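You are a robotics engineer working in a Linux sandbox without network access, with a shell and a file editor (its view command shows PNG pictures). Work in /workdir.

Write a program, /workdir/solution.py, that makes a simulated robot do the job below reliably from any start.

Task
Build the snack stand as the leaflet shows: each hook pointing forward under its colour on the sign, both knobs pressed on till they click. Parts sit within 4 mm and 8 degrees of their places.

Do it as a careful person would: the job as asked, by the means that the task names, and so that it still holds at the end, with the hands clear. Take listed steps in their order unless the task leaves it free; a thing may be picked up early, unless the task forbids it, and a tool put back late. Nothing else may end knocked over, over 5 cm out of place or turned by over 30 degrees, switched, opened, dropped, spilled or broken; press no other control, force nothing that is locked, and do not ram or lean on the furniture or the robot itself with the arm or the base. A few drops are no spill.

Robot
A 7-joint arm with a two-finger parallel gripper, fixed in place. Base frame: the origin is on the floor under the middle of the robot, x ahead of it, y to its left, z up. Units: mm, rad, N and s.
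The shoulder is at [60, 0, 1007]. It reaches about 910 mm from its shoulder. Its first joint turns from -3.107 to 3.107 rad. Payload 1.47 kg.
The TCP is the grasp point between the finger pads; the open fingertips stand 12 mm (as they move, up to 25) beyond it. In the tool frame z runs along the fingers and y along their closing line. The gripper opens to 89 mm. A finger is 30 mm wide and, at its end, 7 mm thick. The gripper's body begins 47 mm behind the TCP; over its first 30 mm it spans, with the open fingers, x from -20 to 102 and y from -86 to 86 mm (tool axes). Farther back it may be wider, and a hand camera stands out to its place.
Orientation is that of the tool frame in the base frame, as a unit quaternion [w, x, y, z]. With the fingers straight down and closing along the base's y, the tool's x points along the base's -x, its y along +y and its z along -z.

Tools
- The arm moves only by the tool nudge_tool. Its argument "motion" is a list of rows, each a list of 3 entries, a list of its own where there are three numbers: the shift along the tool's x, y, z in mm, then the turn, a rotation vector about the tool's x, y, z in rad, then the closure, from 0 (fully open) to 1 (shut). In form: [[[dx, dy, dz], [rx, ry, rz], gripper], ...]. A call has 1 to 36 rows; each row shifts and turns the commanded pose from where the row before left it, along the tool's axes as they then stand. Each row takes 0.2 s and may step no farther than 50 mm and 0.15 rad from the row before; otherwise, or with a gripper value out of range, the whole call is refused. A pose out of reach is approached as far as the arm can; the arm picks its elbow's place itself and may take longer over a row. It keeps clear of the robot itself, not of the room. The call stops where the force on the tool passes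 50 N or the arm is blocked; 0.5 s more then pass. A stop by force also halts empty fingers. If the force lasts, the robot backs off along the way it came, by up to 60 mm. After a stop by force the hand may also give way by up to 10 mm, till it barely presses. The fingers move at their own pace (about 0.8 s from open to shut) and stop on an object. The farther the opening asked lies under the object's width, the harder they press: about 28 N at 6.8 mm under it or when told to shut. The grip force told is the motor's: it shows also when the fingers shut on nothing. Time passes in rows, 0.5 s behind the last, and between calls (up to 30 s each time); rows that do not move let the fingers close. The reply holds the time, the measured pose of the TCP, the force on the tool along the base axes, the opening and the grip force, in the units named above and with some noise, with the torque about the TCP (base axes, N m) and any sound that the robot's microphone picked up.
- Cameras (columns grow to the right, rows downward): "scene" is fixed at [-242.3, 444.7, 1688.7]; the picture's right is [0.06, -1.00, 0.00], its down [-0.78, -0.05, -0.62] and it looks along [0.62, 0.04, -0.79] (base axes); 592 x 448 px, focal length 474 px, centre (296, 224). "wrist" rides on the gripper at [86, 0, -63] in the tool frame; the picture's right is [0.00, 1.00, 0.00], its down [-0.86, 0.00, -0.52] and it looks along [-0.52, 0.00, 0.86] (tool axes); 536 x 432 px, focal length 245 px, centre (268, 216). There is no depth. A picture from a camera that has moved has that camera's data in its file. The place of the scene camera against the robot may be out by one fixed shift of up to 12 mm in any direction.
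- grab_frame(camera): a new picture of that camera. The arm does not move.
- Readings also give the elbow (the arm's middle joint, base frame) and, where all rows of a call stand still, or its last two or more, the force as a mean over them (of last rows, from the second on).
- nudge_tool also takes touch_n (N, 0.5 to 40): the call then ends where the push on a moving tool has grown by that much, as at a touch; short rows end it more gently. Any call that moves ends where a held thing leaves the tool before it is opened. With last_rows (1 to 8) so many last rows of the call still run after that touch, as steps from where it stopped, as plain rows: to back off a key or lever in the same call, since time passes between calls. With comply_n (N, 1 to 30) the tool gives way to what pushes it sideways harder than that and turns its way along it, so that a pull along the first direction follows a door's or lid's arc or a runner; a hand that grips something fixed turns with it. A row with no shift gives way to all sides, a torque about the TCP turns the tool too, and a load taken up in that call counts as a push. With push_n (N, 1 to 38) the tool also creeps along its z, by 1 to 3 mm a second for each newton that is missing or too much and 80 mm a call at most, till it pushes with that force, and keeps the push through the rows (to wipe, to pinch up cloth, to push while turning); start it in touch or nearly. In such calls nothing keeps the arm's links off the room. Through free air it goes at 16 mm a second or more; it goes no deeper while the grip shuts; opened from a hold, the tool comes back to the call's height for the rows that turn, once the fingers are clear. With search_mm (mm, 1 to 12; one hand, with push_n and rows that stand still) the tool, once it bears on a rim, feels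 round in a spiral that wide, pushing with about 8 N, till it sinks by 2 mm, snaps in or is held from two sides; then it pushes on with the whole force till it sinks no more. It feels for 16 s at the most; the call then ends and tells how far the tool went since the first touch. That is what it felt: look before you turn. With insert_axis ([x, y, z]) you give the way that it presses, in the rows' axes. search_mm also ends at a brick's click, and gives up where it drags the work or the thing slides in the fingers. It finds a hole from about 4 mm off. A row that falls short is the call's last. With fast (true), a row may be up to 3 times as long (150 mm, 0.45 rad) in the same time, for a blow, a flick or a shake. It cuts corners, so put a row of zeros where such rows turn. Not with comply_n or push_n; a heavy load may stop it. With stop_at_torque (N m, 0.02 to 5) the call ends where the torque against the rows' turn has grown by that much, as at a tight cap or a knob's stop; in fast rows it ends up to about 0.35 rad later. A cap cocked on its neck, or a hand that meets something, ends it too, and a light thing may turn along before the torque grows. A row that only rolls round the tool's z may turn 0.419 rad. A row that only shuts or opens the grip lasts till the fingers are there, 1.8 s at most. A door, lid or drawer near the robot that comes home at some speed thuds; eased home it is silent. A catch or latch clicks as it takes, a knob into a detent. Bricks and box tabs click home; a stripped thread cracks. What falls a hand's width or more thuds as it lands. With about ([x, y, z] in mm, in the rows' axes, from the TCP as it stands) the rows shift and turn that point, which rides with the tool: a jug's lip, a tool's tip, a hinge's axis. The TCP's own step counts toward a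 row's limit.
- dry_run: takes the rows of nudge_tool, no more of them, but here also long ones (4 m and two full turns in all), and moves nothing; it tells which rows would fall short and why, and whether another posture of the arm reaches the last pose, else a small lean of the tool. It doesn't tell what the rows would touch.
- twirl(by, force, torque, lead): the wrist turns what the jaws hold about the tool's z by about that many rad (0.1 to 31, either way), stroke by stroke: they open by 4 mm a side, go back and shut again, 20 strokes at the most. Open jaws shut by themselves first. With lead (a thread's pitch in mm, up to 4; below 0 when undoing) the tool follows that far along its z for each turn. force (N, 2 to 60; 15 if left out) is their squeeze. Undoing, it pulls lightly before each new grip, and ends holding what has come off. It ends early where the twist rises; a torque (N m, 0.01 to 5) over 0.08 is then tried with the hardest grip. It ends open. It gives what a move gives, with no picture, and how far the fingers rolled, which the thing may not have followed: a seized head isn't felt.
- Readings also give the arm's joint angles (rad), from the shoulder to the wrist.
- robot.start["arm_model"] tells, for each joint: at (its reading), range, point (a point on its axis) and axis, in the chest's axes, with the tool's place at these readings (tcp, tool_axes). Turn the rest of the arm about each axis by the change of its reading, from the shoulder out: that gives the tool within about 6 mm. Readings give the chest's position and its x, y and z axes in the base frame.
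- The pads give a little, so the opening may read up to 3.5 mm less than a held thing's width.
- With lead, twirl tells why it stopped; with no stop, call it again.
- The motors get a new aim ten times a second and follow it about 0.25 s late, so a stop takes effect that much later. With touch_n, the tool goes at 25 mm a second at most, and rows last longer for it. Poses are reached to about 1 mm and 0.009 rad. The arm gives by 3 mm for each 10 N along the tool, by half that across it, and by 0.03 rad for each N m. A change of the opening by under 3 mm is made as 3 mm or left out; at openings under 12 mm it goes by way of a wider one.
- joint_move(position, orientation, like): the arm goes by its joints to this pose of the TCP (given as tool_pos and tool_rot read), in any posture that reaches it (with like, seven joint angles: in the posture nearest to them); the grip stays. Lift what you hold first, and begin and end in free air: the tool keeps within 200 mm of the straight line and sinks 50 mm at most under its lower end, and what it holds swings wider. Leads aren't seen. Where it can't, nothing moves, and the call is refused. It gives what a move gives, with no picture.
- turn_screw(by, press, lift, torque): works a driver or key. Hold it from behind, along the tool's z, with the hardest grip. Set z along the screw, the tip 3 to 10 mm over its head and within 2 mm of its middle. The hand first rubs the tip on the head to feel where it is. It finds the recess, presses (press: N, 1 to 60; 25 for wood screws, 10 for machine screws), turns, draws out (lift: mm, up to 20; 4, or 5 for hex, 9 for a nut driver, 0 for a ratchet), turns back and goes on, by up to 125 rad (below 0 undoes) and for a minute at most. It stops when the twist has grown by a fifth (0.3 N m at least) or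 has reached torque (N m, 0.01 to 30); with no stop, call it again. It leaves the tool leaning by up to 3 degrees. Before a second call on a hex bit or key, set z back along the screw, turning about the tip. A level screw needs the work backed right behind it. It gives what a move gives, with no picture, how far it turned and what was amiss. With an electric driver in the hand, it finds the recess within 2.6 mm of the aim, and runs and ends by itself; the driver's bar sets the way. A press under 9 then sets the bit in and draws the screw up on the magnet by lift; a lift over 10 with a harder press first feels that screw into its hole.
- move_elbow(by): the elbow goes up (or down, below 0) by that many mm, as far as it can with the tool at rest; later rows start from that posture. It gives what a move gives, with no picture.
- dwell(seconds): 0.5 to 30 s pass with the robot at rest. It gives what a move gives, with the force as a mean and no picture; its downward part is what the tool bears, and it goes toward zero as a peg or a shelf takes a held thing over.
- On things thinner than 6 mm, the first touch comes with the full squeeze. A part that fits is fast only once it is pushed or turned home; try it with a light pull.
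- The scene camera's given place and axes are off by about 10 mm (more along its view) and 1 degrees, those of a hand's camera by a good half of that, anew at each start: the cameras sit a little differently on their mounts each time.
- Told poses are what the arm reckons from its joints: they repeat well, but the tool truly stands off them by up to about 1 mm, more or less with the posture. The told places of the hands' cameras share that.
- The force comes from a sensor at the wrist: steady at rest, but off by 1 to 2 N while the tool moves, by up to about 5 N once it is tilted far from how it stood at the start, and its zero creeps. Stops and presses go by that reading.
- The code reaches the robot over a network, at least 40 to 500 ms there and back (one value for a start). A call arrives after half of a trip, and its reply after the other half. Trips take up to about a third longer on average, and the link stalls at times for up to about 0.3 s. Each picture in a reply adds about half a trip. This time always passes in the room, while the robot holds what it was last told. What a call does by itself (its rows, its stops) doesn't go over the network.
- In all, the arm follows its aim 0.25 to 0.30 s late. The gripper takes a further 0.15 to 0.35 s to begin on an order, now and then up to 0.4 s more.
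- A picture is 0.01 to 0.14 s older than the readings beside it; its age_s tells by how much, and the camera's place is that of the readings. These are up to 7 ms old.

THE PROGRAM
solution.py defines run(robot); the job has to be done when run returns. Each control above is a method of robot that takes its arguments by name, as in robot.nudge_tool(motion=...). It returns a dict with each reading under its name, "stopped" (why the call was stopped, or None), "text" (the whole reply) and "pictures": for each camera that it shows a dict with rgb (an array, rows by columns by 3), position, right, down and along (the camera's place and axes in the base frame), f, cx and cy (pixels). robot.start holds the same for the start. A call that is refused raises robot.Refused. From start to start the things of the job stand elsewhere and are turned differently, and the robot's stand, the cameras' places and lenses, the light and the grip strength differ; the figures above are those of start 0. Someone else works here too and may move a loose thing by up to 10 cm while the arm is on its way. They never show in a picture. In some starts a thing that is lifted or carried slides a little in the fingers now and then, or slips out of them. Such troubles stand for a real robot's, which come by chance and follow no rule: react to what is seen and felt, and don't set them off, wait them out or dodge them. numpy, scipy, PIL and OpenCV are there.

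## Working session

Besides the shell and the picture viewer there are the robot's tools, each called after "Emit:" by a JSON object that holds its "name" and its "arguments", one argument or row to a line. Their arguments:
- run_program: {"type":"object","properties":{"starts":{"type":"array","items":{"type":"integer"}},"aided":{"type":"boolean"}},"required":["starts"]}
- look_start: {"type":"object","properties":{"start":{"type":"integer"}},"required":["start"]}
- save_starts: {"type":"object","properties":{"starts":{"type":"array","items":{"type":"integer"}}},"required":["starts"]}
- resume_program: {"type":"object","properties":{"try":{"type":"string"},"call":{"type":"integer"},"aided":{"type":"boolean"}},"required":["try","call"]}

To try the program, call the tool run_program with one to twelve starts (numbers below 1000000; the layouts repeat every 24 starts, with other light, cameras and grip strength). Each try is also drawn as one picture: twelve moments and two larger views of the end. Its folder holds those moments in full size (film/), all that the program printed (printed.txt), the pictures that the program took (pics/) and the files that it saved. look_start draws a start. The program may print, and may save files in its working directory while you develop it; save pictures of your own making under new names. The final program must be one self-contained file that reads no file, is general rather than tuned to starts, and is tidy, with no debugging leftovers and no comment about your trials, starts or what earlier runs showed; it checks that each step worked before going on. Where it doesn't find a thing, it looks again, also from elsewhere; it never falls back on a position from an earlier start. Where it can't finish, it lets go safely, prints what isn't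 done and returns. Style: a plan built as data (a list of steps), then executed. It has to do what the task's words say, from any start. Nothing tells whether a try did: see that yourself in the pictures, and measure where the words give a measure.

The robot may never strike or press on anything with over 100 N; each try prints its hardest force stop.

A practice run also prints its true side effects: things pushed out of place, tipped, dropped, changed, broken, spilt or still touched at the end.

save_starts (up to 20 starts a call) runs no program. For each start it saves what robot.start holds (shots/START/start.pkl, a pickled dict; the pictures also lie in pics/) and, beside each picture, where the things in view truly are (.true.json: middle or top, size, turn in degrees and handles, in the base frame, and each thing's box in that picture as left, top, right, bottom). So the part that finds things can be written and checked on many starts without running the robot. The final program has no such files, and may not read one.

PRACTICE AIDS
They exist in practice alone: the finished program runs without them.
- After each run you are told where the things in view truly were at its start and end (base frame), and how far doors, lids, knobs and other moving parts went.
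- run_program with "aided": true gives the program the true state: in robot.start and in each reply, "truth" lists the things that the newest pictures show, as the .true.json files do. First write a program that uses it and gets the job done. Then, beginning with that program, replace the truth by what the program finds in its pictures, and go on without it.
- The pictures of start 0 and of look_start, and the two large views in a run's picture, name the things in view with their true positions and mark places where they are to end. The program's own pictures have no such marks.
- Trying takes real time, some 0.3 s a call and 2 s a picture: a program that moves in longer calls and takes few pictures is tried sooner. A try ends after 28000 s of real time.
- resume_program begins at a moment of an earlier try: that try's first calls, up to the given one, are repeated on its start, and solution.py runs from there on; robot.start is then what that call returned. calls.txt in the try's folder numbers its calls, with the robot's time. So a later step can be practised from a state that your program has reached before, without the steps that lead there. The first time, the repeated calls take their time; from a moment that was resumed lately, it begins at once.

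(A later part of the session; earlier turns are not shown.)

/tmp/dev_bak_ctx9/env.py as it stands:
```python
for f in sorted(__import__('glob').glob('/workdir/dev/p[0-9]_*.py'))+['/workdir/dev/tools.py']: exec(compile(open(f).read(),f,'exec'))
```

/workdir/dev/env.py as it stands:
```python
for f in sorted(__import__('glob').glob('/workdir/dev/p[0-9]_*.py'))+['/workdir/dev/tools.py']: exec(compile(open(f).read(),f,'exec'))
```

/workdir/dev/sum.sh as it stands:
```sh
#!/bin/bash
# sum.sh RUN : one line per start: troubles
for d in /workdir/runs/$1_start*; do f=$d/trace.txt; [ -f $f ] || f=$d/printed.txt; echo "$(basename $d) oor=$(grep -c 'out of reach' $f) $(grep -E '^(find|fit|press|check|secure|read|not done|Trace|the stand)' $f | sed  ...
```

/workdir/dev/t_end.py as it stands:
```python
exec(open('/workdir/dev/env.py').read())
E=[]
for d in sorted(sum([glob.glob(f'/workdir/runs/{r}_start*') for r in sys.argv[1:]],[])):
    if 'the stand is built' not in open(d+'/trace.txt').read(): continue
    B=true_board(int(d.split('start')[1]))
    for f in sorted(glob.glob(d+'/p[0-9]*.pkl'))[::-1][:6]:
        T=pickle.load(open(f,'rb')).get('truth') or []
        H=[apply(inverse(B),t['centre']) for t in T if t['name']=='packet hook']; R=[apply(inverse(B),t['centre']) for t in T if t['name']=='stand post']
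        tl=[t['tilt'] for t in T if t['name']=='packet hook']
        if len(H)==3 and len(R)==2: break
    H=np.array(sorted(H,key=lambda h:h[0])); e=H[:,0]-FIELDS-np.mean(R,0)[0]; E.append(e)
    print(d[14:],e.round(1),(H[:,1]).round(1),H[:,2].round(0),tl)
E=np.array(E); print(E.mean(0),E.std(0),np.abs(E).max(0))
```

```bash
cd /workdir/dev && ./sum.sh 041; python3 t_end.py 041; cat t2.sh; grep -n "=====" ../runs/041_start91/trace.txt | head -30
```

```text
041_start91 oor=0  4 fit the left post: the held thing left the tool; 1 fit the right knob: the knob is not where it was; 1 the stand is built;
041_start92 oor=1  1 the stand is built;
041_start93 oor=1  1 the stand is built;
041_start94 oor=1  1 fit the rail: the held thing left the tool; 1 the stand is built;
041_start95 oor=0  1 the stand is built;
041_start96 oor=0  2 fit the rail: the rail does not go in; 1 the stand is built;
041_start97 oor=0  1 the stand is built;
041_start98 oor=0  1 the stand is built;
041_start91 [-1. -2.  0.] [54. 54. 54.] [184. 183. 184.] [1, 2, 1]
041_start92 [-0.5  0.  -0.2] [53.5 54.2 54.2] [182. 183. 182.] [3, 1, 3]
041_start93 [0.2 0.  1.2] [54.2 54.2 54.2] [183. 183. 183.] [3, 3, 3]
041_start94 [ 0.6  2.5 -0.6] [53.3 54.  54. ] [183. 183. 183.] [2, 1, 3]
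041_start95 [2. 0. 0.] [54. 55. 54.] [183. 184. 183.] [3, 1, 3]
041_start96 [-1.9 -1.4 -0.2] [53.5 54.2 54.2] [183. 183. 183.] [3, 3, 3]
041_start97 [ 0.2 -1.4  1.9] [54.2 54.2 53.5] [182. 182. 182.] [3, 3, 3]
041_start98 [ 0.  0. -1.] [54. 54. 54.] [183. 183. 183.] [3, 3, 3]
[-0.05 -0.29  0.14] [1.08 1.3  0.89] [2.   2.47 1.9 ]
#!/bin/bash
/workdir/dev/tr.sh "$1" "$2" ${3:-20} 400 | sed -e 's/ q=\[[^]]*\]//; s/ ez=[0-9]*//; s/ t=[0-9.]*//' | cut -c1-${4:-170}
1:===== find the board call 0 cpu 0 rss 84
57:===== find the parts call 38 cpu 11 rss 237
80:===== secure the knobs call 56 cpu 25 rss 294
84:===== read the sign call 58 cpu 27 rss 294
100:===== fit the left post call 66 cpu 28 rss 294
137:===== fit the left post call 95 cpu 34 rss 330
176:===== fit the left post call 126 cpu 41 rss 332
210:===== fit the left post call 152 cpu 48 rss 332
247:===== fit the left post call 181 cpu 54 rss 332
293:===== fit the right post call 217 cpu 57 rss 332
333:===== fit the rail call 249 cpu 60 rss 332
374:===== fit the left hook call 281 cpu 64 rss 332
431:===== fit the middle hook call 323 cpu 67 rss 332
472:===== fit the right hook call 353 cpu 70 rss 332
514:===== check the hooks call 384 cpu 73 rss 332
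525:===== fit the sign call 393 cpu 74 rss 332
578:===== fit the left knob call 429 cpu 78 rss 332
617:===== press the left knob on call 459 cpu 81 rss 343
630:===== fit the right knob call 470 cpu 81 rss 343
657:===== fit the right knob call 490 cpu 89 rss 369
699:===== press the right knob on call 523 cpu 91 rss 369
715:===== check the stand call 537 cpu 92 rss 369
```

```bash
cd /workdir/dev && awk '/===== fit the left post/{f=1} /===== fit the right post/{f=0} f' ../runs/041_start91/trace.txt | grep -v "picture" | grep -E "IDENT|PICK|HELD|LOWER|left the tool|=====|fit the" | cut -c1-260 | head -60
```

```text
===== fit the left post call 66 cpu 28 rss 294
IDENT post True [230.4, 109.8, -0.0] [0, -4, -5] [0.54, 0.53] | est-true [-0.7, -0.6, 1.2] true [231.0, 110.0, 130.0] yaw -90.0 tilt 0
PICK post cost 0.0 (0, 0, 228) spot [0.0, 0.0, 8.0] tilt 0.00 -> 0.00 goal [-125.0, 100.0, 5.5] [0, 0, -1309]
  #79 nudge16 {'touch_n': 12} t=195.9 p=[544.5, -149.0, 1043.7] F=[0.3, 0.3, -0.1] M=[-0.05, 0.05, -0.02] o=0.0/20.8 q=[-0.3, 0.1, -0.0, 1.7, -0.0, 1.3, -0.3] ez=1294 stopped in row 13: the held thing left the tool; the commanded pose is now the measured one
fit the left post: stopped in row 13: the held thing left the tool; the commanded pose is now the measured one
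IDENT spotted post [('[230.4, 110.4, -1.0] [2, -1, -1582]', '| est-true [-0.5, -0.1, 0.2] true [231.0, 110.0, 130.0] yaw -90.0 tilt 0')]
IDENT post True [229.7, 109.8, -0.4] [-2, -1, 1573] [0.5, 0.53] | est-true [-1.1, -0.6, 0.8] true [231.0, 110.0, 130.0] yaw -90.0 tilt 0
===== fit the left post call 95 cpu 34 rss 330
IDENT post True [229.7, 110.0, -0.4] [-1, -2, 1569] [0.55, 0.52] | est-true [-1.1, -0.4, 0.8] true [231.0, 110.0, 130.0] yaw -90.0 tilt 0
PICK post cost 0.0 (0, 0, 228) spot [0.0, 0.0, 8.0] tilt 0.00 -> 0.00 goal [-125.0, 100.0, 5.5] [0, 0, -1309]
  #110 nudge13  t=286.7 p=[523.7, -23.6, 1075.5] F=[-0.1, -0.3, -0.1] M=[0.02, 0.0, -0.01] o=0.0/21.9 q=[-0.1, -0.0, 0.0, 1.8, -0.0, 1.4, -0.4] ez=1302 heard: thud stopped in row 5: the held thing left the tool; the commanded pose is now the measured one
fit the left post: stopped in row 5: the held thing left the tool; the commanded pose is now the measured one
IDENT spotted post [('[198.5, 71.8, 10.4] [-553, -1505, 732]', '| est-true [-0.6, -0.7, -1.0] true [69.0, 57.0, 13.0] yaw -174.0 tilt 90')]
IDENT post True [197.6, 70.6, 12.8] [89, -1569, 89] [0.52, 0.55] | est-true [-1.6, -1.7, -0.5] true [69.0, 57.0, 13.0] yaw -174.0 tilt 90
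===== fit the left post call 126 cpu 41 rss 332
IDENT post True [197.4, 70.1, 12.8] [88, -1569, 88] [0.5, 0.5] | est-true [-1.8, -2.0, -0.6] true [69.0, 57.0, 13.0] yaw -174.0 tilt 90
PICK post cost 3.4 (0, 0, 135) spot [0.0, -0.0, 19.0] tilt 0.00 -> 1.57 goal [-125.0, 100.0, 5.5] [0, 0, 524]
  #137 nudge10 {'touch_n': 12} t=371.6 p=[490.8, 17.4, 823.9] F=[0.2, 0.2, 0.1] M=[-0.03, 0.04, 0.0] o=0.0/23.5 q=[0.1, 0.1, -0.1, 2.4, 0.0, 0.7, 1.5] ez=1293 stopped in row 9: the held thing left the tool; the commanded pose is now the measured one
fit the left post: stopped in row 9: the held thing left the tool; the commanded pose is now the measured one
IDENT spotted post [('[192.9, 69.6, 10.3] [-382, -1536, 557]', '| est-true [-1.4, -0.3, -1.1] true [64.0, 55.0, 13.0] yaw -174.0 tilt 90')]
IDENT post True [192.2, 67.7, 12.7] [85, -1569, 85] [0.5, 0.56] | est-true [-2.1, -1.9, -0.6] true [64.0, 55.0, 13.0] yaw -174.0 tilt 90
===== fit the left post call 152 cpu 48 rss 332
IDENT post True [192.0, 68.7, 12.8] [88, -1569, 88] [0.53, 0.51] | est-true [-2.3, -1.4, -0.5] true [64.0, 55.0, 13.0] yaw -174.0 tilt 90
PICK post cost 3.4 (0, 0, 135) spot [0.0, -0.0, 19.0] tilt 0.00 -> 1.57 goal [-125.0, 100.0, 5.5] [0, 0, 524]
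  #165 nudge7  t=463.8 p=[493.5, 167.5, 929.1] F=[0.1, 0.0, 0.0] M=[-0.02, 0.01, 0.01] o=0.0/22.5 q=[0.4, 0.0, -0.0, 2.1, -0.0, 1.0, 1.8] ez=1299 heard: thud stopped in row 7: the held thing left the tool; the commanded pose is now the measured one
fit the left post: stopped in row 7: the held thing left the tool; the commanded pose is now the measured one
IDENT spotted post [('[80.0, 72.4, 12.1] [662, -1449, -512]', '| est-true [-1.4, -0.4, -1.1] true [-49.0, 60.0, 13.0] yaw -174.0 tilt 90')]
IDENT post True [79.6, 72.9, 12.8] [688, -1440, -532] [0.55, 0.52] | est-true [-1.7, -0.6, -0.6] true [-49.0, 60.0, 13.0] yaw -174.0 tilt 90
===== fit the left post call 181 cpu 54 rss 332
IDENT post True [80.7, 72.9, 12.7] [688, -1440, -532] [0.49, 0.64] | est-true [-0.6, -0.5, -0.6] true [-49.0, 60.0, 13.0] yaw -174.0 tilt 90
PICK post cost 3.5 (0, 0, 135) spot [0.0, -0.0, 19.0] tilt 0.00 -> 1.57 goal [-125.0, 100.0, 5.5] [0, 0, 524]
HELD post off 9.0 vs grip [ 0.08 -0.25 -0.49] [  0.23 -34.66  -5.26] 0.64/26 | est-true [-0.6, -0.9, -1.2] true [-124.0, 52.0, 185.0] yaw -131.0 tilt 0
HELD post off 1.3 vs grip [-0.03 -0.24 -0.52] [  0.15 -30.02  -4.92] 0.61/26 | est-true [-0.4, -1.2, -0.3] true [-124.0, 101.0, 185.0] yaw -131.0 tilt 2
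LOWERED left 28.3 of 38 [-126.6, 99.8, 33.8] [-1, 10, 521]
HELD post off 0.3 vs grip [-0.11 -0.24 -0.58] [  0.21 -29.36  -5.48] 0.63/26 | est-true [-0.2, -0.3, -1.0] true [-124.0, 101.0, 185.0] yaw -131.0 tilt 2
LOWERED left -0.7 of 38 [-126.8, 99.7, 4.8] [5, -3, 524]
IDENT post True [-124.9, 99.6, 6.0] [-1, 2, 535] [0.42, 0.61] | est-true [-1.2, -0.8, 1.2] true [-123.0, 101.0, 136.0] yaw -132.0 tilt 0
```

```bash
cd /workdir/dev && awk '/===== fit the left post/{f=1} /===== fit the left hook/{f=0} f' ../runs/041_start96/trace.txt | grep -v "picture" | grep -E "IDENT|PICK|HELD|LOWER|MISPL|left the tool|=====|fit the" | cut -c1-240 | head -90
```

```text
===== fit the left post call 66 cpu 33 rss 296
IDENT post True [229.8, 110.5, -0.1] [3, -1, -2] [0.66, 0.52] | est-true [-0.5, 0.8, 0.4] true [230.0, 109.0, 131.0] yaw -45.0 tilt 0
PICK post cost 0.1 (0, 0, 228) spot [0.0, 0.0, 8.0] tilt 0.26 -> 0.26 goal [-125.0, 100.0, 5.5] [0, 0, -1309]
HELD post off 2.4 vs grip [0.98 0.15 0.31] [-3.27 -8.09 -0.92] 0.48/39 | est-true [-0.0, 0.5, -0.1] true [-125.0, 50.0, 186.0] yaw -15.0 tilt 1
HELD post off 1.3 vs grip [1.21 0.37 0.01] [ 0.17 -9.94 -0.04] 0.51/37 | est-true [-0.0, 0.5, 0.5] true [-125.0, 100.0, 185.0] yaw -15.0 tilt 0
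LOWERED left 1.6 of 38 [-125.7, 101.2, 7.1] [1, 6, -1311]
IDENT post True [-124.1, 99.0, 6.5] [-1, -5, -1294] [0.62, 0.52] | est-true [0.3, -0.1, 1.0] true [-125.0, 100.0, 137.0] yaw -15.0 tilt 0
===== fit the right post call 97 cpu 36 rss 296
IDENT post True [319.7, 109.7, -0.3] [-1, 0, -20] [0.63, 0.51] | est-true [0.4, 0.5, 0.2] true [319.0, 109.0, 131.0] yaw -45.0 tilt 0
PICK post cost 0.2 (0, 0, 228) spot [0.0, 0.0, 8.0] tilt 0.52 -> 0.52 goal [125.0, 100.0, 5.5] [0, 0, 1440]
HELD post off 2.1 vs grip [1.01 0.32 0.48] [-1.52 -7.9  -0.91] 0.53/38 | est-true [0.2, 0.5, 1.1] true [125.0, 49.0, 185.0] yaw -29.0 tilt 0
HELD post off 0.2 vs grip [1.01 0.3  0.5 ] [-1.06 -7.73 -0.65] 0.52/27 | est-true [0.1, 1.0, 0.8] true [125.0, 99.0, 184.0] yaw -29.0 tilt 0
LOWERED left 1.7 of 38 [125.0, 101.3, 7.2] [0, -3, 1444]
IDENT post True [125.5, 99.8, 6.1] [22, -9, 1447] [0.7, 0.52] | est-true [0.2, -0.3, -0.4] true [126.0, 97.0, 138.0] yaw -28.0 tilt 1
===== fit the rail call 127 cpu 38 rss 296
IDENT rail True [-342.8, -32.1, 0.4] [0, 0, -2926] [0.49, 0.53] | est-true [0.5, 0.4, 0.4] true [-343.0, -32.0, 11.0] yaw 147.0 tilt 0
PICK rail cost 3.3 (45, 0, 16) spot [-0.0, 0.0, 19.0] tilt 0.26 -> 0.26 goal [0.0, 100.0, 165.5] [0, 0, 3142]
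HELD rail off 2.1 vs grip [-0.44  0.53  0.43] [ 0.43  8.35 -0.25] 0.57/73 | est-true [0.5, 0.8, -0.2] true [-0.0, 51.0, 296.0] yaw -45.0 tilt 0
HELD rail off 0.2 vs grip [-0.43  0.58  0.46] [ 0.47  7.21 -0.72] 0.71/69 | est-true [0.5, 1.2, -1.2] true [-1.0, 99.0, 297.0] yaw -45.0 tilt 0
MISPLACED [[1.4, 0.2], [1.4, -5.0]]
LOWERED left 88.2 of 110 [0.9, 97.5, 253.7] [-11, -6, 3124]
HELD rail off 11.9 vs grip [0.76 0.5  0.31] [ -0.9  -57.13   0.83] 0.67/69 | est-true [0.1, 0.3, -1.0] true [1.0, 100.0, 301.0] yaw -46.0 tilt 4
HELD rail off 1.2 vs grip [0.97 0.5  0.19] [ -0.25 -63.03   0.51] 0.64/78 | est-true [0.2, 0.5, -0.9] true [-0.0, 100.0, 298.0] yaw -45.0 tilt 1
MISPLACED [[1.7, 0.1], [1.6, -5.6]]
LOWERED left 88.4 of 110 [1.2, 98.5, 253.9] [-13, 1, 3117]
HELD rail off 6.4 vs grip [-0.08  0.53  5.18] [ -2.08 -76.53  -1.6 ] 0.60/72 | est-true [-0.3, 1.1, -8.8] true [0.0, 99.0, 300.0] yaw -45.0 tilt 4
HELD rail off 2.6 vs grip [0.32 0.58 4.62] [ -1.87 -87.43  -2.23] 0.60/72 | est-true [-1.1, 0.9, -8.3] true [1.0, 100.0, 306.0] yaw -45.0 tilt 4
MISPLACED [[1.3, 0.2], [1.2, -6.4]]
LOWERED left 84.1 of 110 [0.4, 95.1, 249.6] [-16, -8, 3115]
HELD rail off 5.2 vs grip [0.96 0.44 4.29] [  -3.61 -113.64   -1.13] 0.61/66 | est-true [-0.8, 1.2, -8.0] true [1.0, 100.0, 306.0] yaw -45.0 tilt 4
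HELD rail off 1.7 vs grip [1.23 0.61 4.09] [  -6.51 -120.41   -4.25] 0.64/68 | est-true [-0.7, 0.7, -6.7] true [1.0, 100.0, 304.0] yaw -45.0 tilt 3
MISPLACED [[1.4, -0.3], [1.3, -6.7]]
LOWERED left 84.5 of 110 [2.6, 95.9, 250.0] [-17, -4, 3115]
HELD rail off 3.7 vs grip [1.36 0.57 3.91] [  -1.5  -138.83   -1.97] 0.60/68 | est-true [0.3, 0.9, -7.5] true [0.0, 100.0, 305.0] yaw -45.0 tilt 4
HELD rail off 3.0 vs grip [1.79 0.07 3.54] [  -2.49 -150.34    4.56] 0.62/78 | est-true [-0.6, -0.1, -6.3] true [0.0, 99.0, 304.0] yaw -45.0 tilt 3
HELD rail off 1.3 vs grip [2.   0.25 3.15] [  -2.5  -154.1     2.05] 0.62/72 | est-true [-0.5, 0.8, -6.5] true [1.0, 100.0, 304.0] yaw -45.0 tilt 3
MISPLACED [[1.5, -0.3], [1.4, -5.7]]
LOWERED left 84.5 of 110 [0.4, 97.3, 250.0] [-12, 1, 3125]
HELD rail off 13.7 vs grip [-0.87  0.05  9.09] [  -6.53 -114.19    3.33] 0.56/73 | est-true [-1.5, -0.2, -16.3] true [1.0, 100.0, 305.0] yaw -45.0 tilt 4
HELD rail off 3.5 vs grip [-0.19  0.03  9.05] [  -6.35 -132.79    3.25] 0.59/68 | est-true [-0.6, 0.1, -15.7] true [0.0, 100.0, 313.0] yaw -45.0 tilt 7
HELD rail off 1.5 vs grip [0.09 0.07 8.99] [  -8.21 -140.03    2.2 ] 0.59/71 | est-true [-1.3, -0.2, -15.3] true [1.0, 100.0, 313.0] yaw -45.0 tilt 6
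MISPLACED [[1.6, -0.3], [1.6, -6.1]]
LOWERED left 99.7 of 110 [1.4, 99.9, 265.2] [8, -2, 3120]
HELD rail off 0.4 vs grip [0.04 0.12 8.83] [  -7.43 -137.18    2.33] 0.58/70 | est-true [-1.3, 0.2, -14.8] true [2.0, 100.0, 311.0] yaw -45.0 tilt 5
MISPLACED [[1.4, -0.1], [1.3, -5.8]]
LOWERED left 100.5 of 110 [1.5, 94.6, 266.0] [8, 1, 3117]
fit the rail: the rail does not go in
HELD rail off 1.8 vs grip [0.37 0.15 8.61] [  -1.11 -142.95    4.45] 0.59/96 | est-true [1.2, 1.3, -14.5] true [-345.0, -34.0, 73.0] yaw 148.0 tilt 5
HELD rail off 1.3 vs grip [0.42 0.56 8.54] [   0.06 -143.44   -0.37] 0.61/95 | est-true [1.6, 0.6, -13.6] true [-345.0, -34.0, 37.0] yaw 147.0 tilt 5
LOWERED left -1.0 of 2 [-342.0, -30.5, -2.9] [-1, -7, 208]
===== fit the rail call 221 cpu 45 rss 296
IDENT rail True [-344.6, -31.4, -0.6] [0, 0, 206] [0.57, 0.54] | est-true [0.9, 0.4, -0.6] true [-345.0, -32.0, 11.0] yaw 147.0 tilt 0
PICK rail cost 4.4 (-45, 0, 16) spot [0.0, 0.0, 16.0] tilt 0.26 -> 0.26 goal [0.0, 100.0, 165.5] [0, 0, 0]
HELD rail off 1.6 vs grip [0.23 0.72 0.18] [ 0.09 -6.02 -1.87] 0.54/40 | est-true [-0.6, -0.3, 0.5] true [1.0, 50.0, 297.0] yaw -45.0 tilt 0
HELD rail off 0.3 vs grip [0.3  0.71 0.28] [ 0.08 -7.26 -1.61] 0.51/39 | est-true [0.1, -0.3, 0.3] true [-0.0, 100.0, 296.0] yaw -45.0 tilt 0
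MISPLACED [[1.3, -0.0], [1.2, -5.5]]
LOWERED left 88.7 of 110 [1.6, 96.5, 254.2] [0, -6, -24]
HELD rail off 13.3 vs grip [-0.91  0.63  0.07] [-0.28 64.19 -1.58] 0.51/37 | est-true [-0.5, -0.1, -0.4] true [0.0, 100.0, 301.0] yaw -45.0 tilt 4
HELD rail off 0.2 vs grip [-0.99  0.6   0.07] [-0.39 63.82 -1.23] 0.51/38 | est-true [0.2, -0.2, -0.8] true [0.0, 100.0, 298.0] yaw -45.0 tilt 1
MISPLACED [[1.3, -0.0], [1.2, -5.5]]
LOWERED left 88.5 of 110 [0.8, 97.8, 254.0] [4, -5, -18]
HELD rail off 5.6 vs grip [-0.47  0.27  4.2 ] [-1.25 79.72 -3.19] 0.35/35 | est-true [0.1, 0.5, -8.1] true [0.0, 100.0, 301.0] yaw -45.0 tilt 4
HELD rail off 2.8 vs grip [-1.24  0.33  3.7 ] [-1.38 91.13 -4.51] 0.50/33 | est-true [-0.8, 0.8, -6.7] true [1.0, 100.0, 305.0] yaw -45.0 tilt 3
MISPLACED [[1.3, -0.6], [1.2, -5.5]]
LOWERED left 85.6 of 110 [1.2, 95.9, 251.1] [-1, -13, -22]
HELD rail off 5.1 vs grip [-2.05  0.22  3.29] [ -0.58 116.02  -2.4 ] 0.44/29 | est-true [-1.4, 0.3, -6.1] true [1.0, 100.0, 304.0] yaw -46.0 tilt 4
HELD rail off 0.9 vs grip [-2.43  0.23  3.06] [ -0.08 119.06  -1.73] 0.44/30 | est-true [-0.9, 0.2, -5.4] true [1.0, 100.0, 303.0] yaw -45.0 tilt 2
MISPLACED [[1.3, -0.5], [1.2, -5.5]]
LOWERED left 86.4 of 110 [3.2, 97.3, 251.9] [0, -13, -20]
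HELD rail off 11.0 vs grip [2.12 0.32 6.07] [ 0.86 83.77  1.68] 0.28/35 | est-true [0.8, 0.7, -12.5] true [2.0, 99.0, 303.0] yaw -45.0 tilt 3
HELD rail off 2.1 vs grip [1.61 0.3  5.73] [ 0.52 92.72  1.14] 0.29/36 | est-true [1.3, -0.2, -12.4] true [-1.0, 100.0, 310.0] yaw -45.0 tilt 6
MISPLACED [[1.3, -0.0], [1.2, -5.5]]
LOWERED left 79.9 of 110 [-1.5, 97.1, 245.4] [0, 5, -24]
HELD rail off 2.0 vs grip [1.16 0.52 5.4 ] [ 3.09 96.83  8.26] 0.35/36 | est-true [1.2, -0.8, -11.2] true [-1.0, 100.0, 308.0] yaw -45.0 tilt 6
MISPLACED [[1.3, -0.0], [1.2, -5.5]]
LOWERED left 74.2 of 110 [1.3, 100.0, 239.7] [-2, 3, -21]
HELD rail off 4.4 vs grip [ 0.55 -0.12  4.92] [ -3.6   91.6  -10.51] 0.28/29 | est-true [0.0, 1.0, -10.3] true [-1.0, 100.0, 308.0] yaw -45.0 tilt 4
HELD rail off 4.5 vs grip [-0.62  0.25  3.97] [ -6.16 109.05  -7.08] 0.32/29 | est-true [0.4, 1.0, -8.2] true [-1.0, 99.0, 307.0] yaw -45.0 tilt 5
HELD rail off 3.6 vs grip [-1.66  0.3   3.2 ] [ -0.84 121.73  -3.72] 0.37/29 | est-true [-0.9, -0.2, -5.7] true [0.0, 100.0, 304.0] yaw -46.0 tilt 4
MISPLACED [[1.4, -1.0], [1.3, -5.6]]
LOWERED left 85.7 of 110 [0.8, 95.0, 251.2] [3, -11, -16]
fit the rail: the rail does not go in
HELD rail off 27.3 vs grip [ 4.36  0.1  11.39] [ 1.61 21.77  6.58] 0.36/41 | est-true [0.2, 0.7, -20.5] true [-345.0, -31.0, 68.0] yaw 146.0 tilt 4
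HELD rail off 1.7 vs grip [ 3.88  0.39 11.15] [ 0.05 27.34  1.72] 0.35/25 | est-true [-1.4, -0.4, -20.6] true [-343.0, -31.0, 45.0] yaw 147.0 tilt 10
LOWERED left 1.7 of 4 [-344.1, -31.7, 1.2] [6, -1, -2934]
===== fit the rail call 309 cpu 51 rss 296
IDENT rail True [-345.8, -32.9, -0.6] [0, 0, -2935] [0.6, 0.57] | est-true [0.4, -0.4, -0.6] true [-346.0, -32.0, 11.0] yaw 147.0 tilt 0
PICK rail cost 6.1 (-45, 0, 16) spot [0.0, 0.0, 13.0] tilt 0.00 -> 0.00 goal [0.0, 100.0, 165.5] [0, 0, 3142]
HELD rail off 5.2 vs grip [ 0.13 -0.2  -0.38] [ -1.31 -29.13   7.21] 0.46/47 | est-true [-0.4, 0.1, -1.9] true [2.0, 49.0, 297.0] yaw 135.0 tilt 0
HELD rail off 2.9 vs grip [ 0.02  0.69 -0.31] [  0.67 -15.86  -1.99] 0.50/44 | est-true [-0.4, 0.5, -1.6] true [0.0, 100.0, 298.0] yaw 135.0 tilt 2
```

```bash
cd /workdir/dev && awk '/===== fit the right post/{f=1} /===== fit the left hook/{f=0} f' ../runs/041_start96/trace.txt | grep -v "picture" | sed -e 's/ q=\[[^]]*\]//; s/ ez=[0-9]*//; s/ t=[0-9.]*//' | cut -c1-200 | sed -n '16,75p'
```

```text
  #113 nudge5 {'touch_n': 5} p=[547.0, 414.8, 1037.0] F=[1.1, -1.4, -1.6] M=[0.21, 0.12, 0.15] o=8.0/27.8
HELD post off 0.2 vs grip [1.01 0.3  0.5 ] [-1.06 -7.73 -0.65] 0.52/27 | est-true [0.1, 1.0, 0.8] true [125.0, 99.0, 184.0] yaw -29.0 tilt 0
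  #115 nudge3 {'touch_n': 4} p=[547.4, 415.0, 1027.1] F=[1.4, -1.2, -1.5] M=[0.17, 0.16, 0.16] o=8.0/27.4
  #116 nudge10 {'touch_n': 4} p=[547.6, 415.4, 1011.3] F=[1.6, -1.5, -1.2] M=[0.18, 0.22, 0.18] o=8.0/27.8
  #117 nudge3 {'touch_n': 4} p=[547.2, 415.6, 997.5] F=[1.3, -1.3, -1.2] M=[0.11, 0.19, 0.15] o=8.0/27.9
  #118 nudge11 {'touch_n': 4} p=[547.5, 415.8, 990.9] F=[1.6, -1.3, 0.3] M=[0.17, 0.19, 0.16] o=8.0/28.0 stopped in row 7: TOUCH
LOWERED left 1.7 of 38 [125.0, 101.3, 7.2] [0, -3, 1444]
  #119 nudge1  p=[547.5, 415.8, 990.9] F=[1.6, -1.3, -0.1] M=[0.17, 0.22, 0.17] o=35.9/0.1
  #120 nudge4  p=[528.6, 401.4, 1029.3] F=[1.4, -1.2, -0.6] M=[0.17, 0.17, 0.16] o=35.9/0.1
  #121 nudge1  p=[528.9, 401.6, 1029.8] F=[1.4, -1.3, -0.3] M=[0.18, 0.19, 0.17] o=88.8/0.0
  #122 nudge4  p=[452.5, 340.9, 1003.0] F=[1.6, -1.6, -0.6] M=[0.22, 0.18, 0.21] o=88.8/0.0
  #124 nudge6  p=[519.8, 397.7, 1052.9] F=[-0.6, -0.1, 0.0] M=[0.01, -0.07, 0.02] o=88.8/0.1
IDENT post True [125.5, 99.8, 6.1] [22, -9, 1447] [0.7, 0.52] | est-true [0.2, -0.3, -0.4] true [126.0, 97.0, 138.0] yaw -28.0 tilt 1
HOME twist 0.0
  #126 nudge6  p=[351.0, 392.4, 1108.4] F=[1.0, -0.8, -0.9] M=[0.15, 0.12, 0.1] o=88.8/0.1
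===== fit the rail call 127 cpu 38 rss 296
  #128 nudge23  p=[86.2, 656.9, 898.0] F=[-0.7, 0.1, -0.4] M=[-0.01, -0.08, 0.01] o=88.8/0.0
  #130 joint0  p=[86.2, 656.4, 897.7] F=[-0.5, 0.3, -0.1] M=[-0.04, -0.05, 0.01] o=88.8/0.1
  #131 nudge30  p=[167.3, 659.7, 898.4] F=[-0.2, -0.2, 0.2] M=[0.02, -0.01, 0.01] o=88.8/0.0
IDENT rail True [-342.8, -32.1, 0.4] [0, 0, -2926] [0.49, 0.53] | est-true [0.5, 0.4, 0.4] true [-343.0, -32.0, 11.0] yaw 147.0 tilt 0
PICK rail cost 3.3 (45, 0, 16) spot [-0.0, 0.0, 19.0] tilt 0.26 -> 0.26 goal [0.0, 100.0, 165.5] [0, 0, 3142]
  #133 nudge1  p=[167.2, 659.7, 898.4] F=[-0.1, -0.1, 0.1] M=[0.0, 0.0, 0.01] o=35.9/0.2
  #134 nudge7  p=[150.3, 639.2, 827.3] F=[-0.4, -1.1, 0.0] M=[0.17, -0.03, 0.06] o=35.9/0.0
  #136 nudge1  p=[150.0, 638.8, 827.4] F=[-0.4, -1.2, 0.0] M=[0.18, -0.03, 0.06] o=35.9/0.1
  #137 nudge12 {'touch_n': 4} p=[160.5, 632.4, 783.0] F=[-0.7, -1.2, 0.1] M=[0.17, -0.07, 0.07] o=35.9/0.1
  #138 nudge1  p=[160.6, 632.1, 783.0] F=[-0.4, -1.9, 0.1] M=[0.23, 0.02, 0.14] o=8.0/27.5
  #139 nudge10 {'touch_n': 12} p=[161.1, 632.2, 831.7] F=[-0.5, -1.0, -1.2] M=[0.11, -0.09, 0.06] o=8.0/27.5
  #140 joint0  p=[160.6, 631.9, 831.7] F=[-0.7, -1.6, -1.4] M=[0.2, -0.13, 0.08] o=8.0/27.7
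  #141 nudge3  p=[161.8, 632.4, 903.0] F=[-0.6, -1.6, -0.6] M=[0.22, -0.08, 0.08] o=8.0/28.0
  #142 nudge30  p=[399.6, 500.2, 1068.7] F=[0.0, 1.2, -1.5] M=[-0.12, 0.06, 0.04] o=8.0/28.0
HELD rail off 2.1 vs grip [-0.44  0.53  0.43] [ 0.43  8.35 -0.25] 0.57/73 | est-true [0.5, 0.8, -0.2] true [-0.0, 51.0, 296.0] yaw -45.0 tilt 0
  #144 nudge5 {'touch_n': 5} p=[433.0, 534.5, 1068.2] F=[0.1, 1.6, -1.9] M=[-0.18, 0.08, 0.05] o=8.0/27.6
HELD rail off 0.2 vs grip [-0.43  0.58  0.46] [ 0.47  7.21 -0.72] 0.71/69 | est-true [0.5, 1.2, -1.2] true [-1.0, 99.0, 297.0] yaw -45.0 tilt 0
MISPLACED [[1.4, 0.2], [1.4, -5.0]]
  #146 nudge3 {'touch_n': 4} p=[433.2, 532.6, 1059.4] F=[0.1, 1.0, -1.5] M=[-0.11, 0.07, 0.04] o=8.0/27.5
  #147 nudge1 {'touch_n': 6} p=[433.2, 532.7, 1059.3] F=[0.0, 1.1, -1.5] M=[-0.12, 0.07, 0.05] o=8.0/27.5
  #148 nudge1 {'touch_n': 6} p=[433.8, 531.6, 1058.9] F=[0.2, 0.9, -1.5] M=[-0.08, 0.1, 0.04] o=8.0/27.5
  #149 nudge1 {'touch_n': 6} p=[432.7, 532.0, 1058.8] F=[0.0, 1.1, -1.5] M=[-0.12, 0.07, 0.04] o=8.0/27.8
  #150 nudge1 {'touch_n': 6} p=[433.9, 532.0, 1059.5] F=[0.3, 1.1, -1.3] M=[-0.12, 0.11, 0.04] o=8.0/28.6
  #151 nudge11 {'touch_n': 4} p=[433.3, 531.8, 1043.0] F=[-0.1, 1.2, 1.3] M=[-0.45, -0.29, 0.04] o=8.0/27.7
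  #152 nudge18 {'touch_n': 4} p=[432.6, 532.4, 1037.0] F=[-0.3, 2.5, 0.4] M=[-0.22, -0.08, 0.04] o=8.0/28.1 stopped in row 4: TOUCH
LOWERED left 88.2 of 110 [0.9, 97.5, 253.7] [-11, -6, 3124]
  #153 nudge4  p=[434.1, 531.6, 1068.9] F=[0.1, 0.7, -1.9] M=[-0.05, 0.1, 0.03] o=8.0/27.5
  #154 nudge1 {'touch_n': 5} p=[434.5, 533.9, 1069.6] F=[0.2, 0.8, -1.3] M=[-0.08, 0.09, 0.04] o=8.0/27.9
HELD rail off 11.9 vs grip [0.76 0.5  0.31] [ -0.9  -57.13   0.83] 0.67/69 | est-true [0.1, 0.3, -1.0] true [1.0, 100.0, 301.0] yaw -46.0 tilt 4
  #156 nudge1 {'touch_n': 5} p=[434.0, 533.8, 1068.2] F=[0.1, 1.5, -1.5] M=[-0.17, 0.08, 0.07] o=8.0/28.0
HELD rail off 1.2 vs grip [0.97 0.5  0.19] [ -0.25 -63.03   0.51] 0.64/78 | est-true [0.2, 0.5, -0.9] true [-0.0, 100.0, 298.0] yaw -45.0 tilt 1
MISPLACED [[1.7, 0.1], [1.6, -5.6]]
  #158 nudge3 {'touch_n': 4} p=[435.2, 531.7, 1058.4] F=[0.2, 1.3, -1.4] M=[-0.14, 0.1, 0.06] o=8.0/28.0
  #159 nudge1 {'touch_n': 6} p=[435.0, 531.8, 1056.8] F=[0.2, 1.2, -2.0] M=[-0.1, 0.11, 0.05] o=8.0/27.6
  #160 nudge1 {'touch_n': 6} p=[434.9, 532.3, 1058.1] F=[0.2, 1.3, -1.9] M=[-0.12, 0.12, 0.05] o=8.0/28.1
  #161 nudge10 {'touch_n': 4} p=[434.8, 532.0, 1042.8] F=[0.2, 1.6, 1.6] M=[-0.52, -0.23, 0.07] o=8.0/27.6
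  #162 nudge18 {'touch_n': 4} p=[434.5, 532.5, 1036.1] F=[-0.1, 1.9, 0.2] M=[-0.29, -0.09, 0.05] o=8.0/28.1 stopped in row 4: TOUCH
LOWERED left 88.4 of 110 [1.2, 98.5, 253.9] [-13, 1, 3117]
  #163 nudge4  p=[435.3, 531.3, 1067.9] F=[0.0, 1.5, -1.6] M=[-0.18, 0.08, 0.05] o=8.0/27.9
  #164 nudge1 {'touch_n': 5} p=[434.9, 532.9, 1068.4] F=[0.2, 1.3, -1.3] M=[-0.15, 0.08, 0.06] o=8.0/27.7
HELD rail off 6.4 vs grip [-0.08  0.53  5.18] [ -2.08 -76.53  -1.6 ] 0.60/72 | est-true [-0.3, 1.1, -8.8] true [0.0, 99.0, 300.0] yaw -45.0 tilt 4
  #166 nudge1 {'touch_n': 5} p=[435.3, 533.1, 1073.1] F=[0.4, 1.3, -1.6] M=[-0.14, 0.13, 0.08] o=8.0/27.7
HELD rail off 2.6 vs grip [0.32 0.58 4.62] [ -1.87 -87.43  -2.23] 0.60/72 | est-true [-1.1, 0.9, -8.3] true [1.0, 100.0, 306.0] yaw -45.0 tilt 4
MISPLACED [[1.3, 0.2], [1.2, -6.4]]
```

```bash
cd /workdir/dev && awk '/===== fit the rail call 309/{f=1} /===== fit the middle hook/{f=0} f' ../runs/041_start96/trace.txt | grep -v "picture" | sed -e 's/ q=\[[^]]*\]//; s/ ez=[0-9]*//; s/ t=[0-9.]*//' | cut -c1-200 | sed -n '14,50p'; cat p2_parts.py
```

```text
  #323 joint0  p=[161.9, 633.2, 825.3] F=[0.0, 0.1, -0.9] M=[-0.04, -0.02, 0.0] o=8.0/27.6
  #324 nudge15  p=[459.4, 437.7, 1062.5] F=[-0.5, 0.1, -1.2] M=[-0.04, -0.07, 0.0] o=8.0/28.2
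HELD rail off 5.2 vs grip [ 0.13 -0.2  -0.38] [ -1.31 -29.13   7.21] 0.46/47 | est-true [-0.4, 0.1, -1.9] true [2.0, 49.0, 297.0] yaw 135.0 tilt 0
  #326 nudge1  p=[459.3, 436.8, 1092.6] F=[-0.4, 0.1, -0.8] M=[-0.06, -0.06, 0.0] o=8.0/27.9
  #327 nudge6 {'touch_n': 5} p=[495.1, 474.2, 1061.8] F=[-0.4, 0.5, -1.0] M=[-0.11, -0.07, 0.0] o=8.0/27.7
HELD rail off 2.9 vs grip [ 0.02  0.69 -0.31] [  0.67 -15.86  -1.99] 0.50/44 | est-true [-0.4, 0.5, -1.6] true [0.0, 100.0, 298.0] yaw 135.0 tilt 2
MISPLACED [[1.3, -0.0], [1.2, -5.5]]
  #329 nudge3 {'touch_n': 4} p=[492.7, 469.6, 1051.6] F=[-0.6, -0.1, -1.9] M=[-0.03, -0.09, -0.01] o=8.0/27.9
  #330 nudge10 {'touch_n': 4} p=[492.5, 469.9, 1046.5] F=[-0.6, 0.7, -0.1] M=[-0.18, -0.15, -0.01] o=8.0/28.1 stopped in row 8: TOUCH
LOWERED left 104.2 of 110 [1.4, 97.4, 269.7] [1, -1, 3117]
  #331 nudge2  p=[492.5, 469.6, 1062.0] F=[-0.6, 0.2, -1.6] M=[-0.07, -0.09, -0.01] o=8.0/28.1
  #332 nudge1 {'touch_n': 5} p=[494.3, 473.8, 1062.8] F=[-0.4, 0.2, -1.3] M=[-0.06, -0.07, 0.0] o=8.0/27.3
HELD rail off 0.1 vs grip [ 0.04  0.68 -0.26] [  0.86 -15.73  -1.87] 0.46/45 | est-true [-0.2, 1.2, -1.6] true [0.0, 99.0, 298.0] yaw 135.0 tilt 1
MISPLACED [[1.2, -0.0], [1.2, -4.8]]
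  #334 nudge3 {'touch_n': 4} p=[493.8, 471.8, 1052.5] F=[-0.4, 0.2, -1.0] M=[-0.07, -0.06, 0.0] o=8.0/27.8
  #335 nudge10 {'touch_n': 4} p=[493.7, 471.6, 1037.5] F=[-0.6, -0.4, -1.3] M=[0.03, -0.07, 0.01] o=8.0/27.5
  #336 nudge18 {'touch_n': 4} p=[493.4, 471.3, 950.9] F=[-0.5, -0.3, -1.1] M=[0.0, -0.07, -0.01] o=8.0/27.9
  #337 nudge11 {'touch_n': 4} p=[493.8, 472.0, 942.9] F=[-1.0, 0.4, 1.0] M=[-0.19, -0.3, 0.01] o=8.0/28.1 stopped in row 9: TOUCH
LOWERED left 0.0 of 110 [1.3, 99.1, 165.2] [-11, 0, 3126]
  #338 nudge1  p=[493.5, 472.0, 942.5] F=[-0.9, 0.2, 0.1] M=[-0.04, -0.1, -0.01] o=36.3/0.1
  #339 nudge4  p=[493.7, 471.0, 987.5] F=[-0.8, 0.0, 0.1] M=[0.0, -0.09, -0.01] o=36.3/0.1
  #340 nudge1  p=[493.9, 470.6, 987.5] F=[-0.8, 0.0, -0.1] M=[0.0, -0.08, -0.01] o=88.8/0.0
  #341 nudge15  p=[457.8, 507.4, 1069.0] F=[0.9, -0.4, -0.6] M=[0.08, 0.13, 0.03] o=88.8/0.0
  #343 nudge5  p=[379.8, 410.4, 1044.7] F=[1.2, -1.1, -0.5] M=[0.17, 0.15, 0.13] o=88.8/0.1
IDENT rail True [0.3, 100.1, 165.5] [-6, -13, 3139] [0.53, 0.57] | est-true [0.6, 0.4, -0.5] true [-0.0, 100.0, 177.0] yaw 135.0 tilt 0
HOME twist 0.0
  #345 nudge3  p=[349.1, 391.7, 1109.2] F=[1.0, -0.9, -0.5] M=[0.16, 0.14, 0.09] o=88.8/0.0
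===== fit the left hook call 346 cpu 54 rss 296
  #347 nudge11  p=[505.9, 262.5, 863.1] F=[0.0, -0.4, 0.0] M=[0.05, 0.04, 0.01] o=88.8/0.0
  #349 nudge16  p=[515.5, 273.6, 863.7] F=[-0.8, 0.7, 0.3] M=[-0.09, -0.08, 0.0] o=88.8/0.0
IDENT hook True [210.4, 19.4, 44.9] [36, -12, -12] [0.68, 0.6] | est-true [-0.3, 1.1, -1.2] true [210.0, -26.0, 29.0] yaw -45.0 tilt 3
      tint [ 0.62 -0.02]
  #351 nudge17  p=[561.2, 210.2, 862.9] F=[0.5, -1.0, 0.2] M=[0.14, 0.09, 0.03] o=88.8/0.0
  #353 nudge16  p=[572.1, 218.0, 863.8] F=[-0.7, 0.1, 0.0] M=[-0.02, -0.08, 0.0] o=88.8/0.1
IDENT hook True [290.5, 19.3, 44.1] [27, 7, -14] [0.68, 0.61] | est-true [0.3, 0.9, -1.6] true [290.0, -26.0, 29.0] yaw -45.0 tilt 3
      tint [-0.31 -0.26]
  #355 nudge12  p=[620.2, 146.2, 863.2] F=[0.8, -0.7, -0.5] M=[0.12, 0.13, 0.05] o=88.8/0.0

# ---------------------------------------------------------------- the kit
# The board's frame has its origin in the middle of its top, x to the right and y to the back.
# The foot's frame is the same as long as the foot stands where the board has it.

BOARD_HALF, BOARD_THICKNESS = np.array([440.0, 160.0]), 9.0
PLATE_THICKNESS, STAND_Y, SOCKET_TOP = 5.0, 100.0, 37.5
POST_LENGTH, POST_SHOULDER = 263.0, 160.0
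RAIL_HEIGHT, SIGN_HEIGHT, KNOB_LENGTH = 22.0, 70.0, 28.0
HOOK_CROWN, HOOK_HEIGHT = 12.0, 31.0
SIDES, FIELDS = (-125.0, 125.0), (-78.0, 0.0, 78.0)

TABLE_FRONT = -188.4
TABLE_RIM = [(x, y, -BOARD_THICKNESS) for x, y in ((-598, 200), (-598, TABLE_FRONT), (598, TABLE_FRONT), (598, 200))]
POSTS_KEPT = [(230, 110, 0), (320, 110, 0)]
HOOKS_KEPT = [(210, 20, 45), (290, 20, 45), (370, 20, 45)]
SIGN_KEPT = (-295, 60, 0)

POST_SEAT = 5.5
RAIL_SEAT = POST_SEAT + POST_SHOULDER
SIGN_SEAT = RAIL_SEAT + RAIL_HEIGHT
HOOK_SEAT = SIGN_SEAT + HOOK_CROWN
KNOB_SEAT = SIGN_SEAT + SIGN_HEIGHT


def field_border(x):
    return [(x + side * 35.7, -2.3, z) for side, z in ((-1, 22), (1, 22), (1, 66), (-1, 66), (-1, 22))]


def rectangle(low, high):
    return [(a[0], b[1], 0) for a, b in ((low, low), (high, low), (high, high), (low, high), (low, low))]


def bar(low, high, height, marks=()):
    """A block between two sleeves that go over the posts."""
    return Shape([Block(low, high), *(Turned((x, 0, 0), [(0, 9.15), (height, 9.15)]) for x in SIDES)],
                 [*(ring((x, 0, z), r) for x in SIDES for z in (0, height) for r in (4.45, 6.1)), *marks])


def holders(y, gap, height):
    return [Block((x - 7, y + side * (gap + 2.5) - 2.5, 0), (x + 7, y + side * (gap + 2.5) + 2.5, height))
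            for x in (-385, -205) for side in (-1, 1)]


SLAB = Block((*-BOARD_HALF, -BOARD_THICKNESS), (*BOARD_HALF, 0))
TABLE = Block((-700, -300, -40), (700, 500, -BOARD_THICKNESS))
FIXTURES = Shape([Block((-440, 152, 0), (440, 160, 25)), Block((180, 16, 0), (400, 24, 33)),
                  *(Turned(at, [(0, 16), (30, 16)]) for at in POSTS_KEPT),
                  *holders(-70, 5, 10), *holders(60, 3, 30)],
                 rough=[Block((-700, 330, 0), (700, 500, 600))])
BOARD = Shape([SLAB, *FIXTURES.solids], [TABLE_RIM])
PLATE = Block((-144.7, -14.5, 0), (144.7, 129.3, PLATE_THICKNESS))
SOCKETS = Shape([Turned((x, STAND_Y, 0), [(PLATE_THICKNESS, 14), (SOCKET_TOP, 14)]) for x in SIDES])
FOOT = Shape([PLATE, *SOCKETS.solids], [ring((x, STAND_Y, SOCKET_TOP), r) for x in SIDES for r in (8.3, 10.1)])
SETTING = Shape(BOARD.solids + FOOT.solids, BOARD.marks + FOOT.marks)
SETTING_PLAN = Shape([], [rectangle(-BOARD_HALF, (440, 152)), *[rectangle(PLATE.low, PLATE.high)] * 2],
                     [Block(SLAB.low, SLAB.high - UP)])
LEAFLET = Shape([Block((-210, 0, 0), (210, 2, 303))], rough=[Block((-208, 3, 20), (208, 50, 298))])
LEAFLET_AT = frame((-342, 172, -8), turn(-X * 0.52))

POST = Shape([Turned((0, 0, 0), [(0, 7.8), (POST_SHOULDER, 7.8), (POST_SHOULDER, 3.9), (257, 3.9),
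                                 (POST_LENGTH, 1.4)],
                     rims=[(0, 7.8), (POST_SHOULDER, 7.8), (POST_LENGTH, 1.4)])])
RAIL = bar((-117, -4, 0), (117, 4, RAIL_HEIGHT), RAIL_HEIGHT)
HOOK = Shape([Block((-10.2, -9.6, -HOOK_CROWN), (10.2, 9.6, 0)),
              *(Block((-10.2, y, -HOOK_HEIGHT), (10.2, y + 5.1, -HOOK_CROWN)) for y in (-9.6, 4.5)),
              Turned((0, -9.6, -20.4), [(0, 1.3), (78, 1.3)], -Y, []),
              Turned((0, -87.6, -20.4), [(0, 1.3), (13.4, 1.3)], (0, -12, 6), [(13.4, 1.3)])])
SIGN = bar((-117, -2, 18), (117, 2, 69.7), SIGN_HEIGHT, map(field_border, FIELDS))
KNOB = Shape([Turned((0, 0, 0), [(0, 9.2), (11.2, 9.2), (14.2, 11.3), (23, 11.3), (KNOB_LENGTH, 7)],
                     rims=[(0, 9.2), (23, 11.3), (KNOB_LENGTH, 7)])],
             [ring((0, 0, 0), 5.5)])

# ---------------------------------------------------------------- the hand, in the tool frame

FULL_OPENING = 88.8
LENS = np.array([86.0, 0.0, -63.0])
HAND_BODY = [Block((-24, -52, -80), (24, 52, -45)), Block((-34, -50, -150), (34, 50, -80)),
             Block((-50, -19, -120), (-22, 19, -78)), Turned((0, 0, 0), [(-300, 55), (-150, 55)])]
HAND_CAMERA = [Block((74, -14, -92), (104, 14, -52)), Block((30, -6, -122), (76, 6, -78))]
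BETWEEN_PADS = Shape([Block((-13, -2, -12), (13, 2, 22))]).hull
FINGER = ((15, 7, 0, 9), (15, 13, 9, 40), (12, 24, 36, 55), (7, 48, 52, 100))


def finger_reach(opening):
    """How far the fingertips stand beyond the TCP."""
    return 25 - 13 * (opening / FULL_OPENING) ** 2


def fingers(narrow, wide):
    """Blocks round all that the fingers sweep between two openings."""
    blocks = []
    for (half_width, thickness, front, back), side in itertools.product(FINGER, (-1, 1)):
        inner, outer = sorted((side * narrow / 2, side * (wide / 2 + thickness)))
        blocks.append(Block((-half_width, inner, finger_reach(wide) - back),
                            (half_width, outer, finger_reach(narrow) - front)))
    return blocks


@cache
def hand_hull(narrow, wide, back=0, webbed=True):
    """All that the hand sweeps between two openings and as it draws back; a web fills it behind the pads."""
    camera = [Block(block.low - back * UP, block.high) for block in HAND_CAMERA]
    web = [Block((-12, -wide / 2 - 1, -45), (12, wide / 2 + 1, -12))] * webbed
    return Shape([], rough=HAND_BODY + camera + web + fingers(narrow, wide)).hull
```

```bash
cd /workdir/dev && cat p6_arm.py
```

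```text
# ---------------------------------------------------------------- the arm

class Trouble(Exception):
    """A step did not go as it should."""


class FellShort(Trouble):
    """The arm could not take a pose."""


class InVain(Trouble):
    """A long effort led to nothing."""


def pose_in(reply):
    w, x, y, z = reply["tool_rot"]
    return frame(reply["tool_pos"], Rotation.from_quat([x, y, z, w]).as_matrix())


class Arm:
    """The robot's controls in terms of poses. Aim is the commanded pose, as well as it is known."""

    def __init__(self, robot):
        self.robot, self.closure, self.clicked = robot, 0.0, False
        self.mount, self.lens, self.bias = Mount(), None, frame()
        self.note(robot.start)

    def note(self, reply):
        self.reply, self.opening, self.joints = reply, reply["opening"], np.array(reply["joint angles"])
        self.aim = self.pose = pose_in(reply) @ self.bias
        self.listen(reply)

    def listen(self, reply):
        sounds = " ".join(line for line in reply["text"].splitlines() if line.startswith("heard"))
        self.clicked |= "snap" in sounds or "click" in sounds

    def nudge(self, steps, **options):
        rows = [[step[:3, 3].tolist(), rotvec(step).tolist(), self.closure] for step in steps]
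        try:
            self.note(self.robot.nudge_tool(motion=rows, **options))
        except self.robot.Refused as refusal:
            raise Trouble(str(refusal)) from refusal
        return self.reply["stopped"] or ""

    def run_rows(self, poses, **options):
        """Tells whether the rows ran to their end; only a touch that was asked for may end them early."""
        stopped = self.nudge([inverse(a) @ b for a, b in zip([self.aim, *poses], poses)], **options)
        if stopped and "as much as was asked" not in stopped:
            raise Trouble(stopped)
        if "out of reach" in self.reply["text"] or (not stopped and distance(self.pose, poses[-1]) > 20):
            raise FellShort("the arm fell short")
        if not stopped:
            self.aim = blend(poses[-1], self.pose, 0.5)
        return not stopped

    def move(self, goal, stride=30.0, **options):
        """Goes to a pose in a straight line; tells whether it got there without a touch."""
        poses = between(self.aim, goal, stride)
        return all(self.run_rows(poses[i:i + 36], **options) for i in range(0, len(poses), 36))

    def rise(self, height, stride, **options):
        return self.move(shifted(self.aim, height * UP), stride, **options)

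    def line_up(self, goal, points, tolerance=0.8):
        """Trims the tool's pose till the points (tool frame) stand over their places at the goal."""
        for _ in range(4):
            if norm((apply(self.pose, points) - apply(goal, points))[:, :2]).max() < tolerance:
                break
            self.move(goal, stride=8, touch_n=6)

    def bear_down(self, force):
        """Presses straight down with a force for a while."""
        self.nudge([frame()] * 12, push_n=force, insert_axis=(-self.pose[2, :3]).tolist())

    def change_posture(self, goal, joints):
        """Goes by the joints to a pose, in the posture nearest to the given one; tells whether it could."""
        goal = goal @ inverse(self.bias)
        x, y, z, w = Rotation.from_matrix(goal[:3, :3]).as_quat()
        try:
            self.note(self.robot.joint_move(position=goal[:3, 3].tolist(), orientation=[w, x, y, z],
                                            like=np.asarray(joints, float).tolist()))
        except self.robot.Refused:
            return False
        return not self.reply["stopped"]

    def swing_to(self, goal):
        """Goes by the joints to a pose, and ends with the elbow up."""
        return self.change_posture(goal, [bearing_of(goal[:3, 3] - SHOULDER), -0.3, 0, 2, 0, 1.3, 0])

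    def unroll(self):
        """Rolls the tool till the last joint is in the middle of its range."""
        self.run_rows([self.aim @ spin(angle) for angle in np.linspace(0, -self.joints[6], 25)])

    @property
    def twist(self):
        """How far the joints have wound away from the posture with the elbow up."""
        facing = bearing_of(forearm_of(self.pose)[:3, 3] - SHOULDER)
        return np.abs(self.joints[0:5:2] - [facing, 0, 0]).max()

    def straighten(self):
        """Brings a leaning elbow back up in small steps, with the tool nearly at rest."""
        for _ in range(3):
            if 0.35 < abs(self.joints[2]) < 1.5 and abs(self.joints[5]) > 0.25:
                step = np.clip(self.joints[2], -0.45, 0.45) * np.array([1, 0, -1, 0, 0, 0, 0])
                self.change_posture(self.pose, self.joints + step)

    def set_opening(self, opening):
        closure = float(np.clip(1 - opening / FULL_OPENING, 0, 1))
        if closure != self.closure:
            self.closure = closure
            self.run_rows([self.aim])

    def picture(self, camera, mount):
        reply = self.robot.grab_frame(camera=camera)
        self.listen(reply)
        return View(reply["pictures"][camera], mount, self.pose, self.opening)

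    def look(self):
        """A wrist picture. Its told place is finer than the tool's, so the tool's pose follows it."""
        view = self.picture("wrist", self.mount)
        if self.lens is not None:
            view.tool = view.told @ inverse(self.lens)
            change = inverse(self.pose) @ view.tool
            self.pose, self.aim, self.bias = view.tool, self.aim @ change, self.bias @ change
        return view
```

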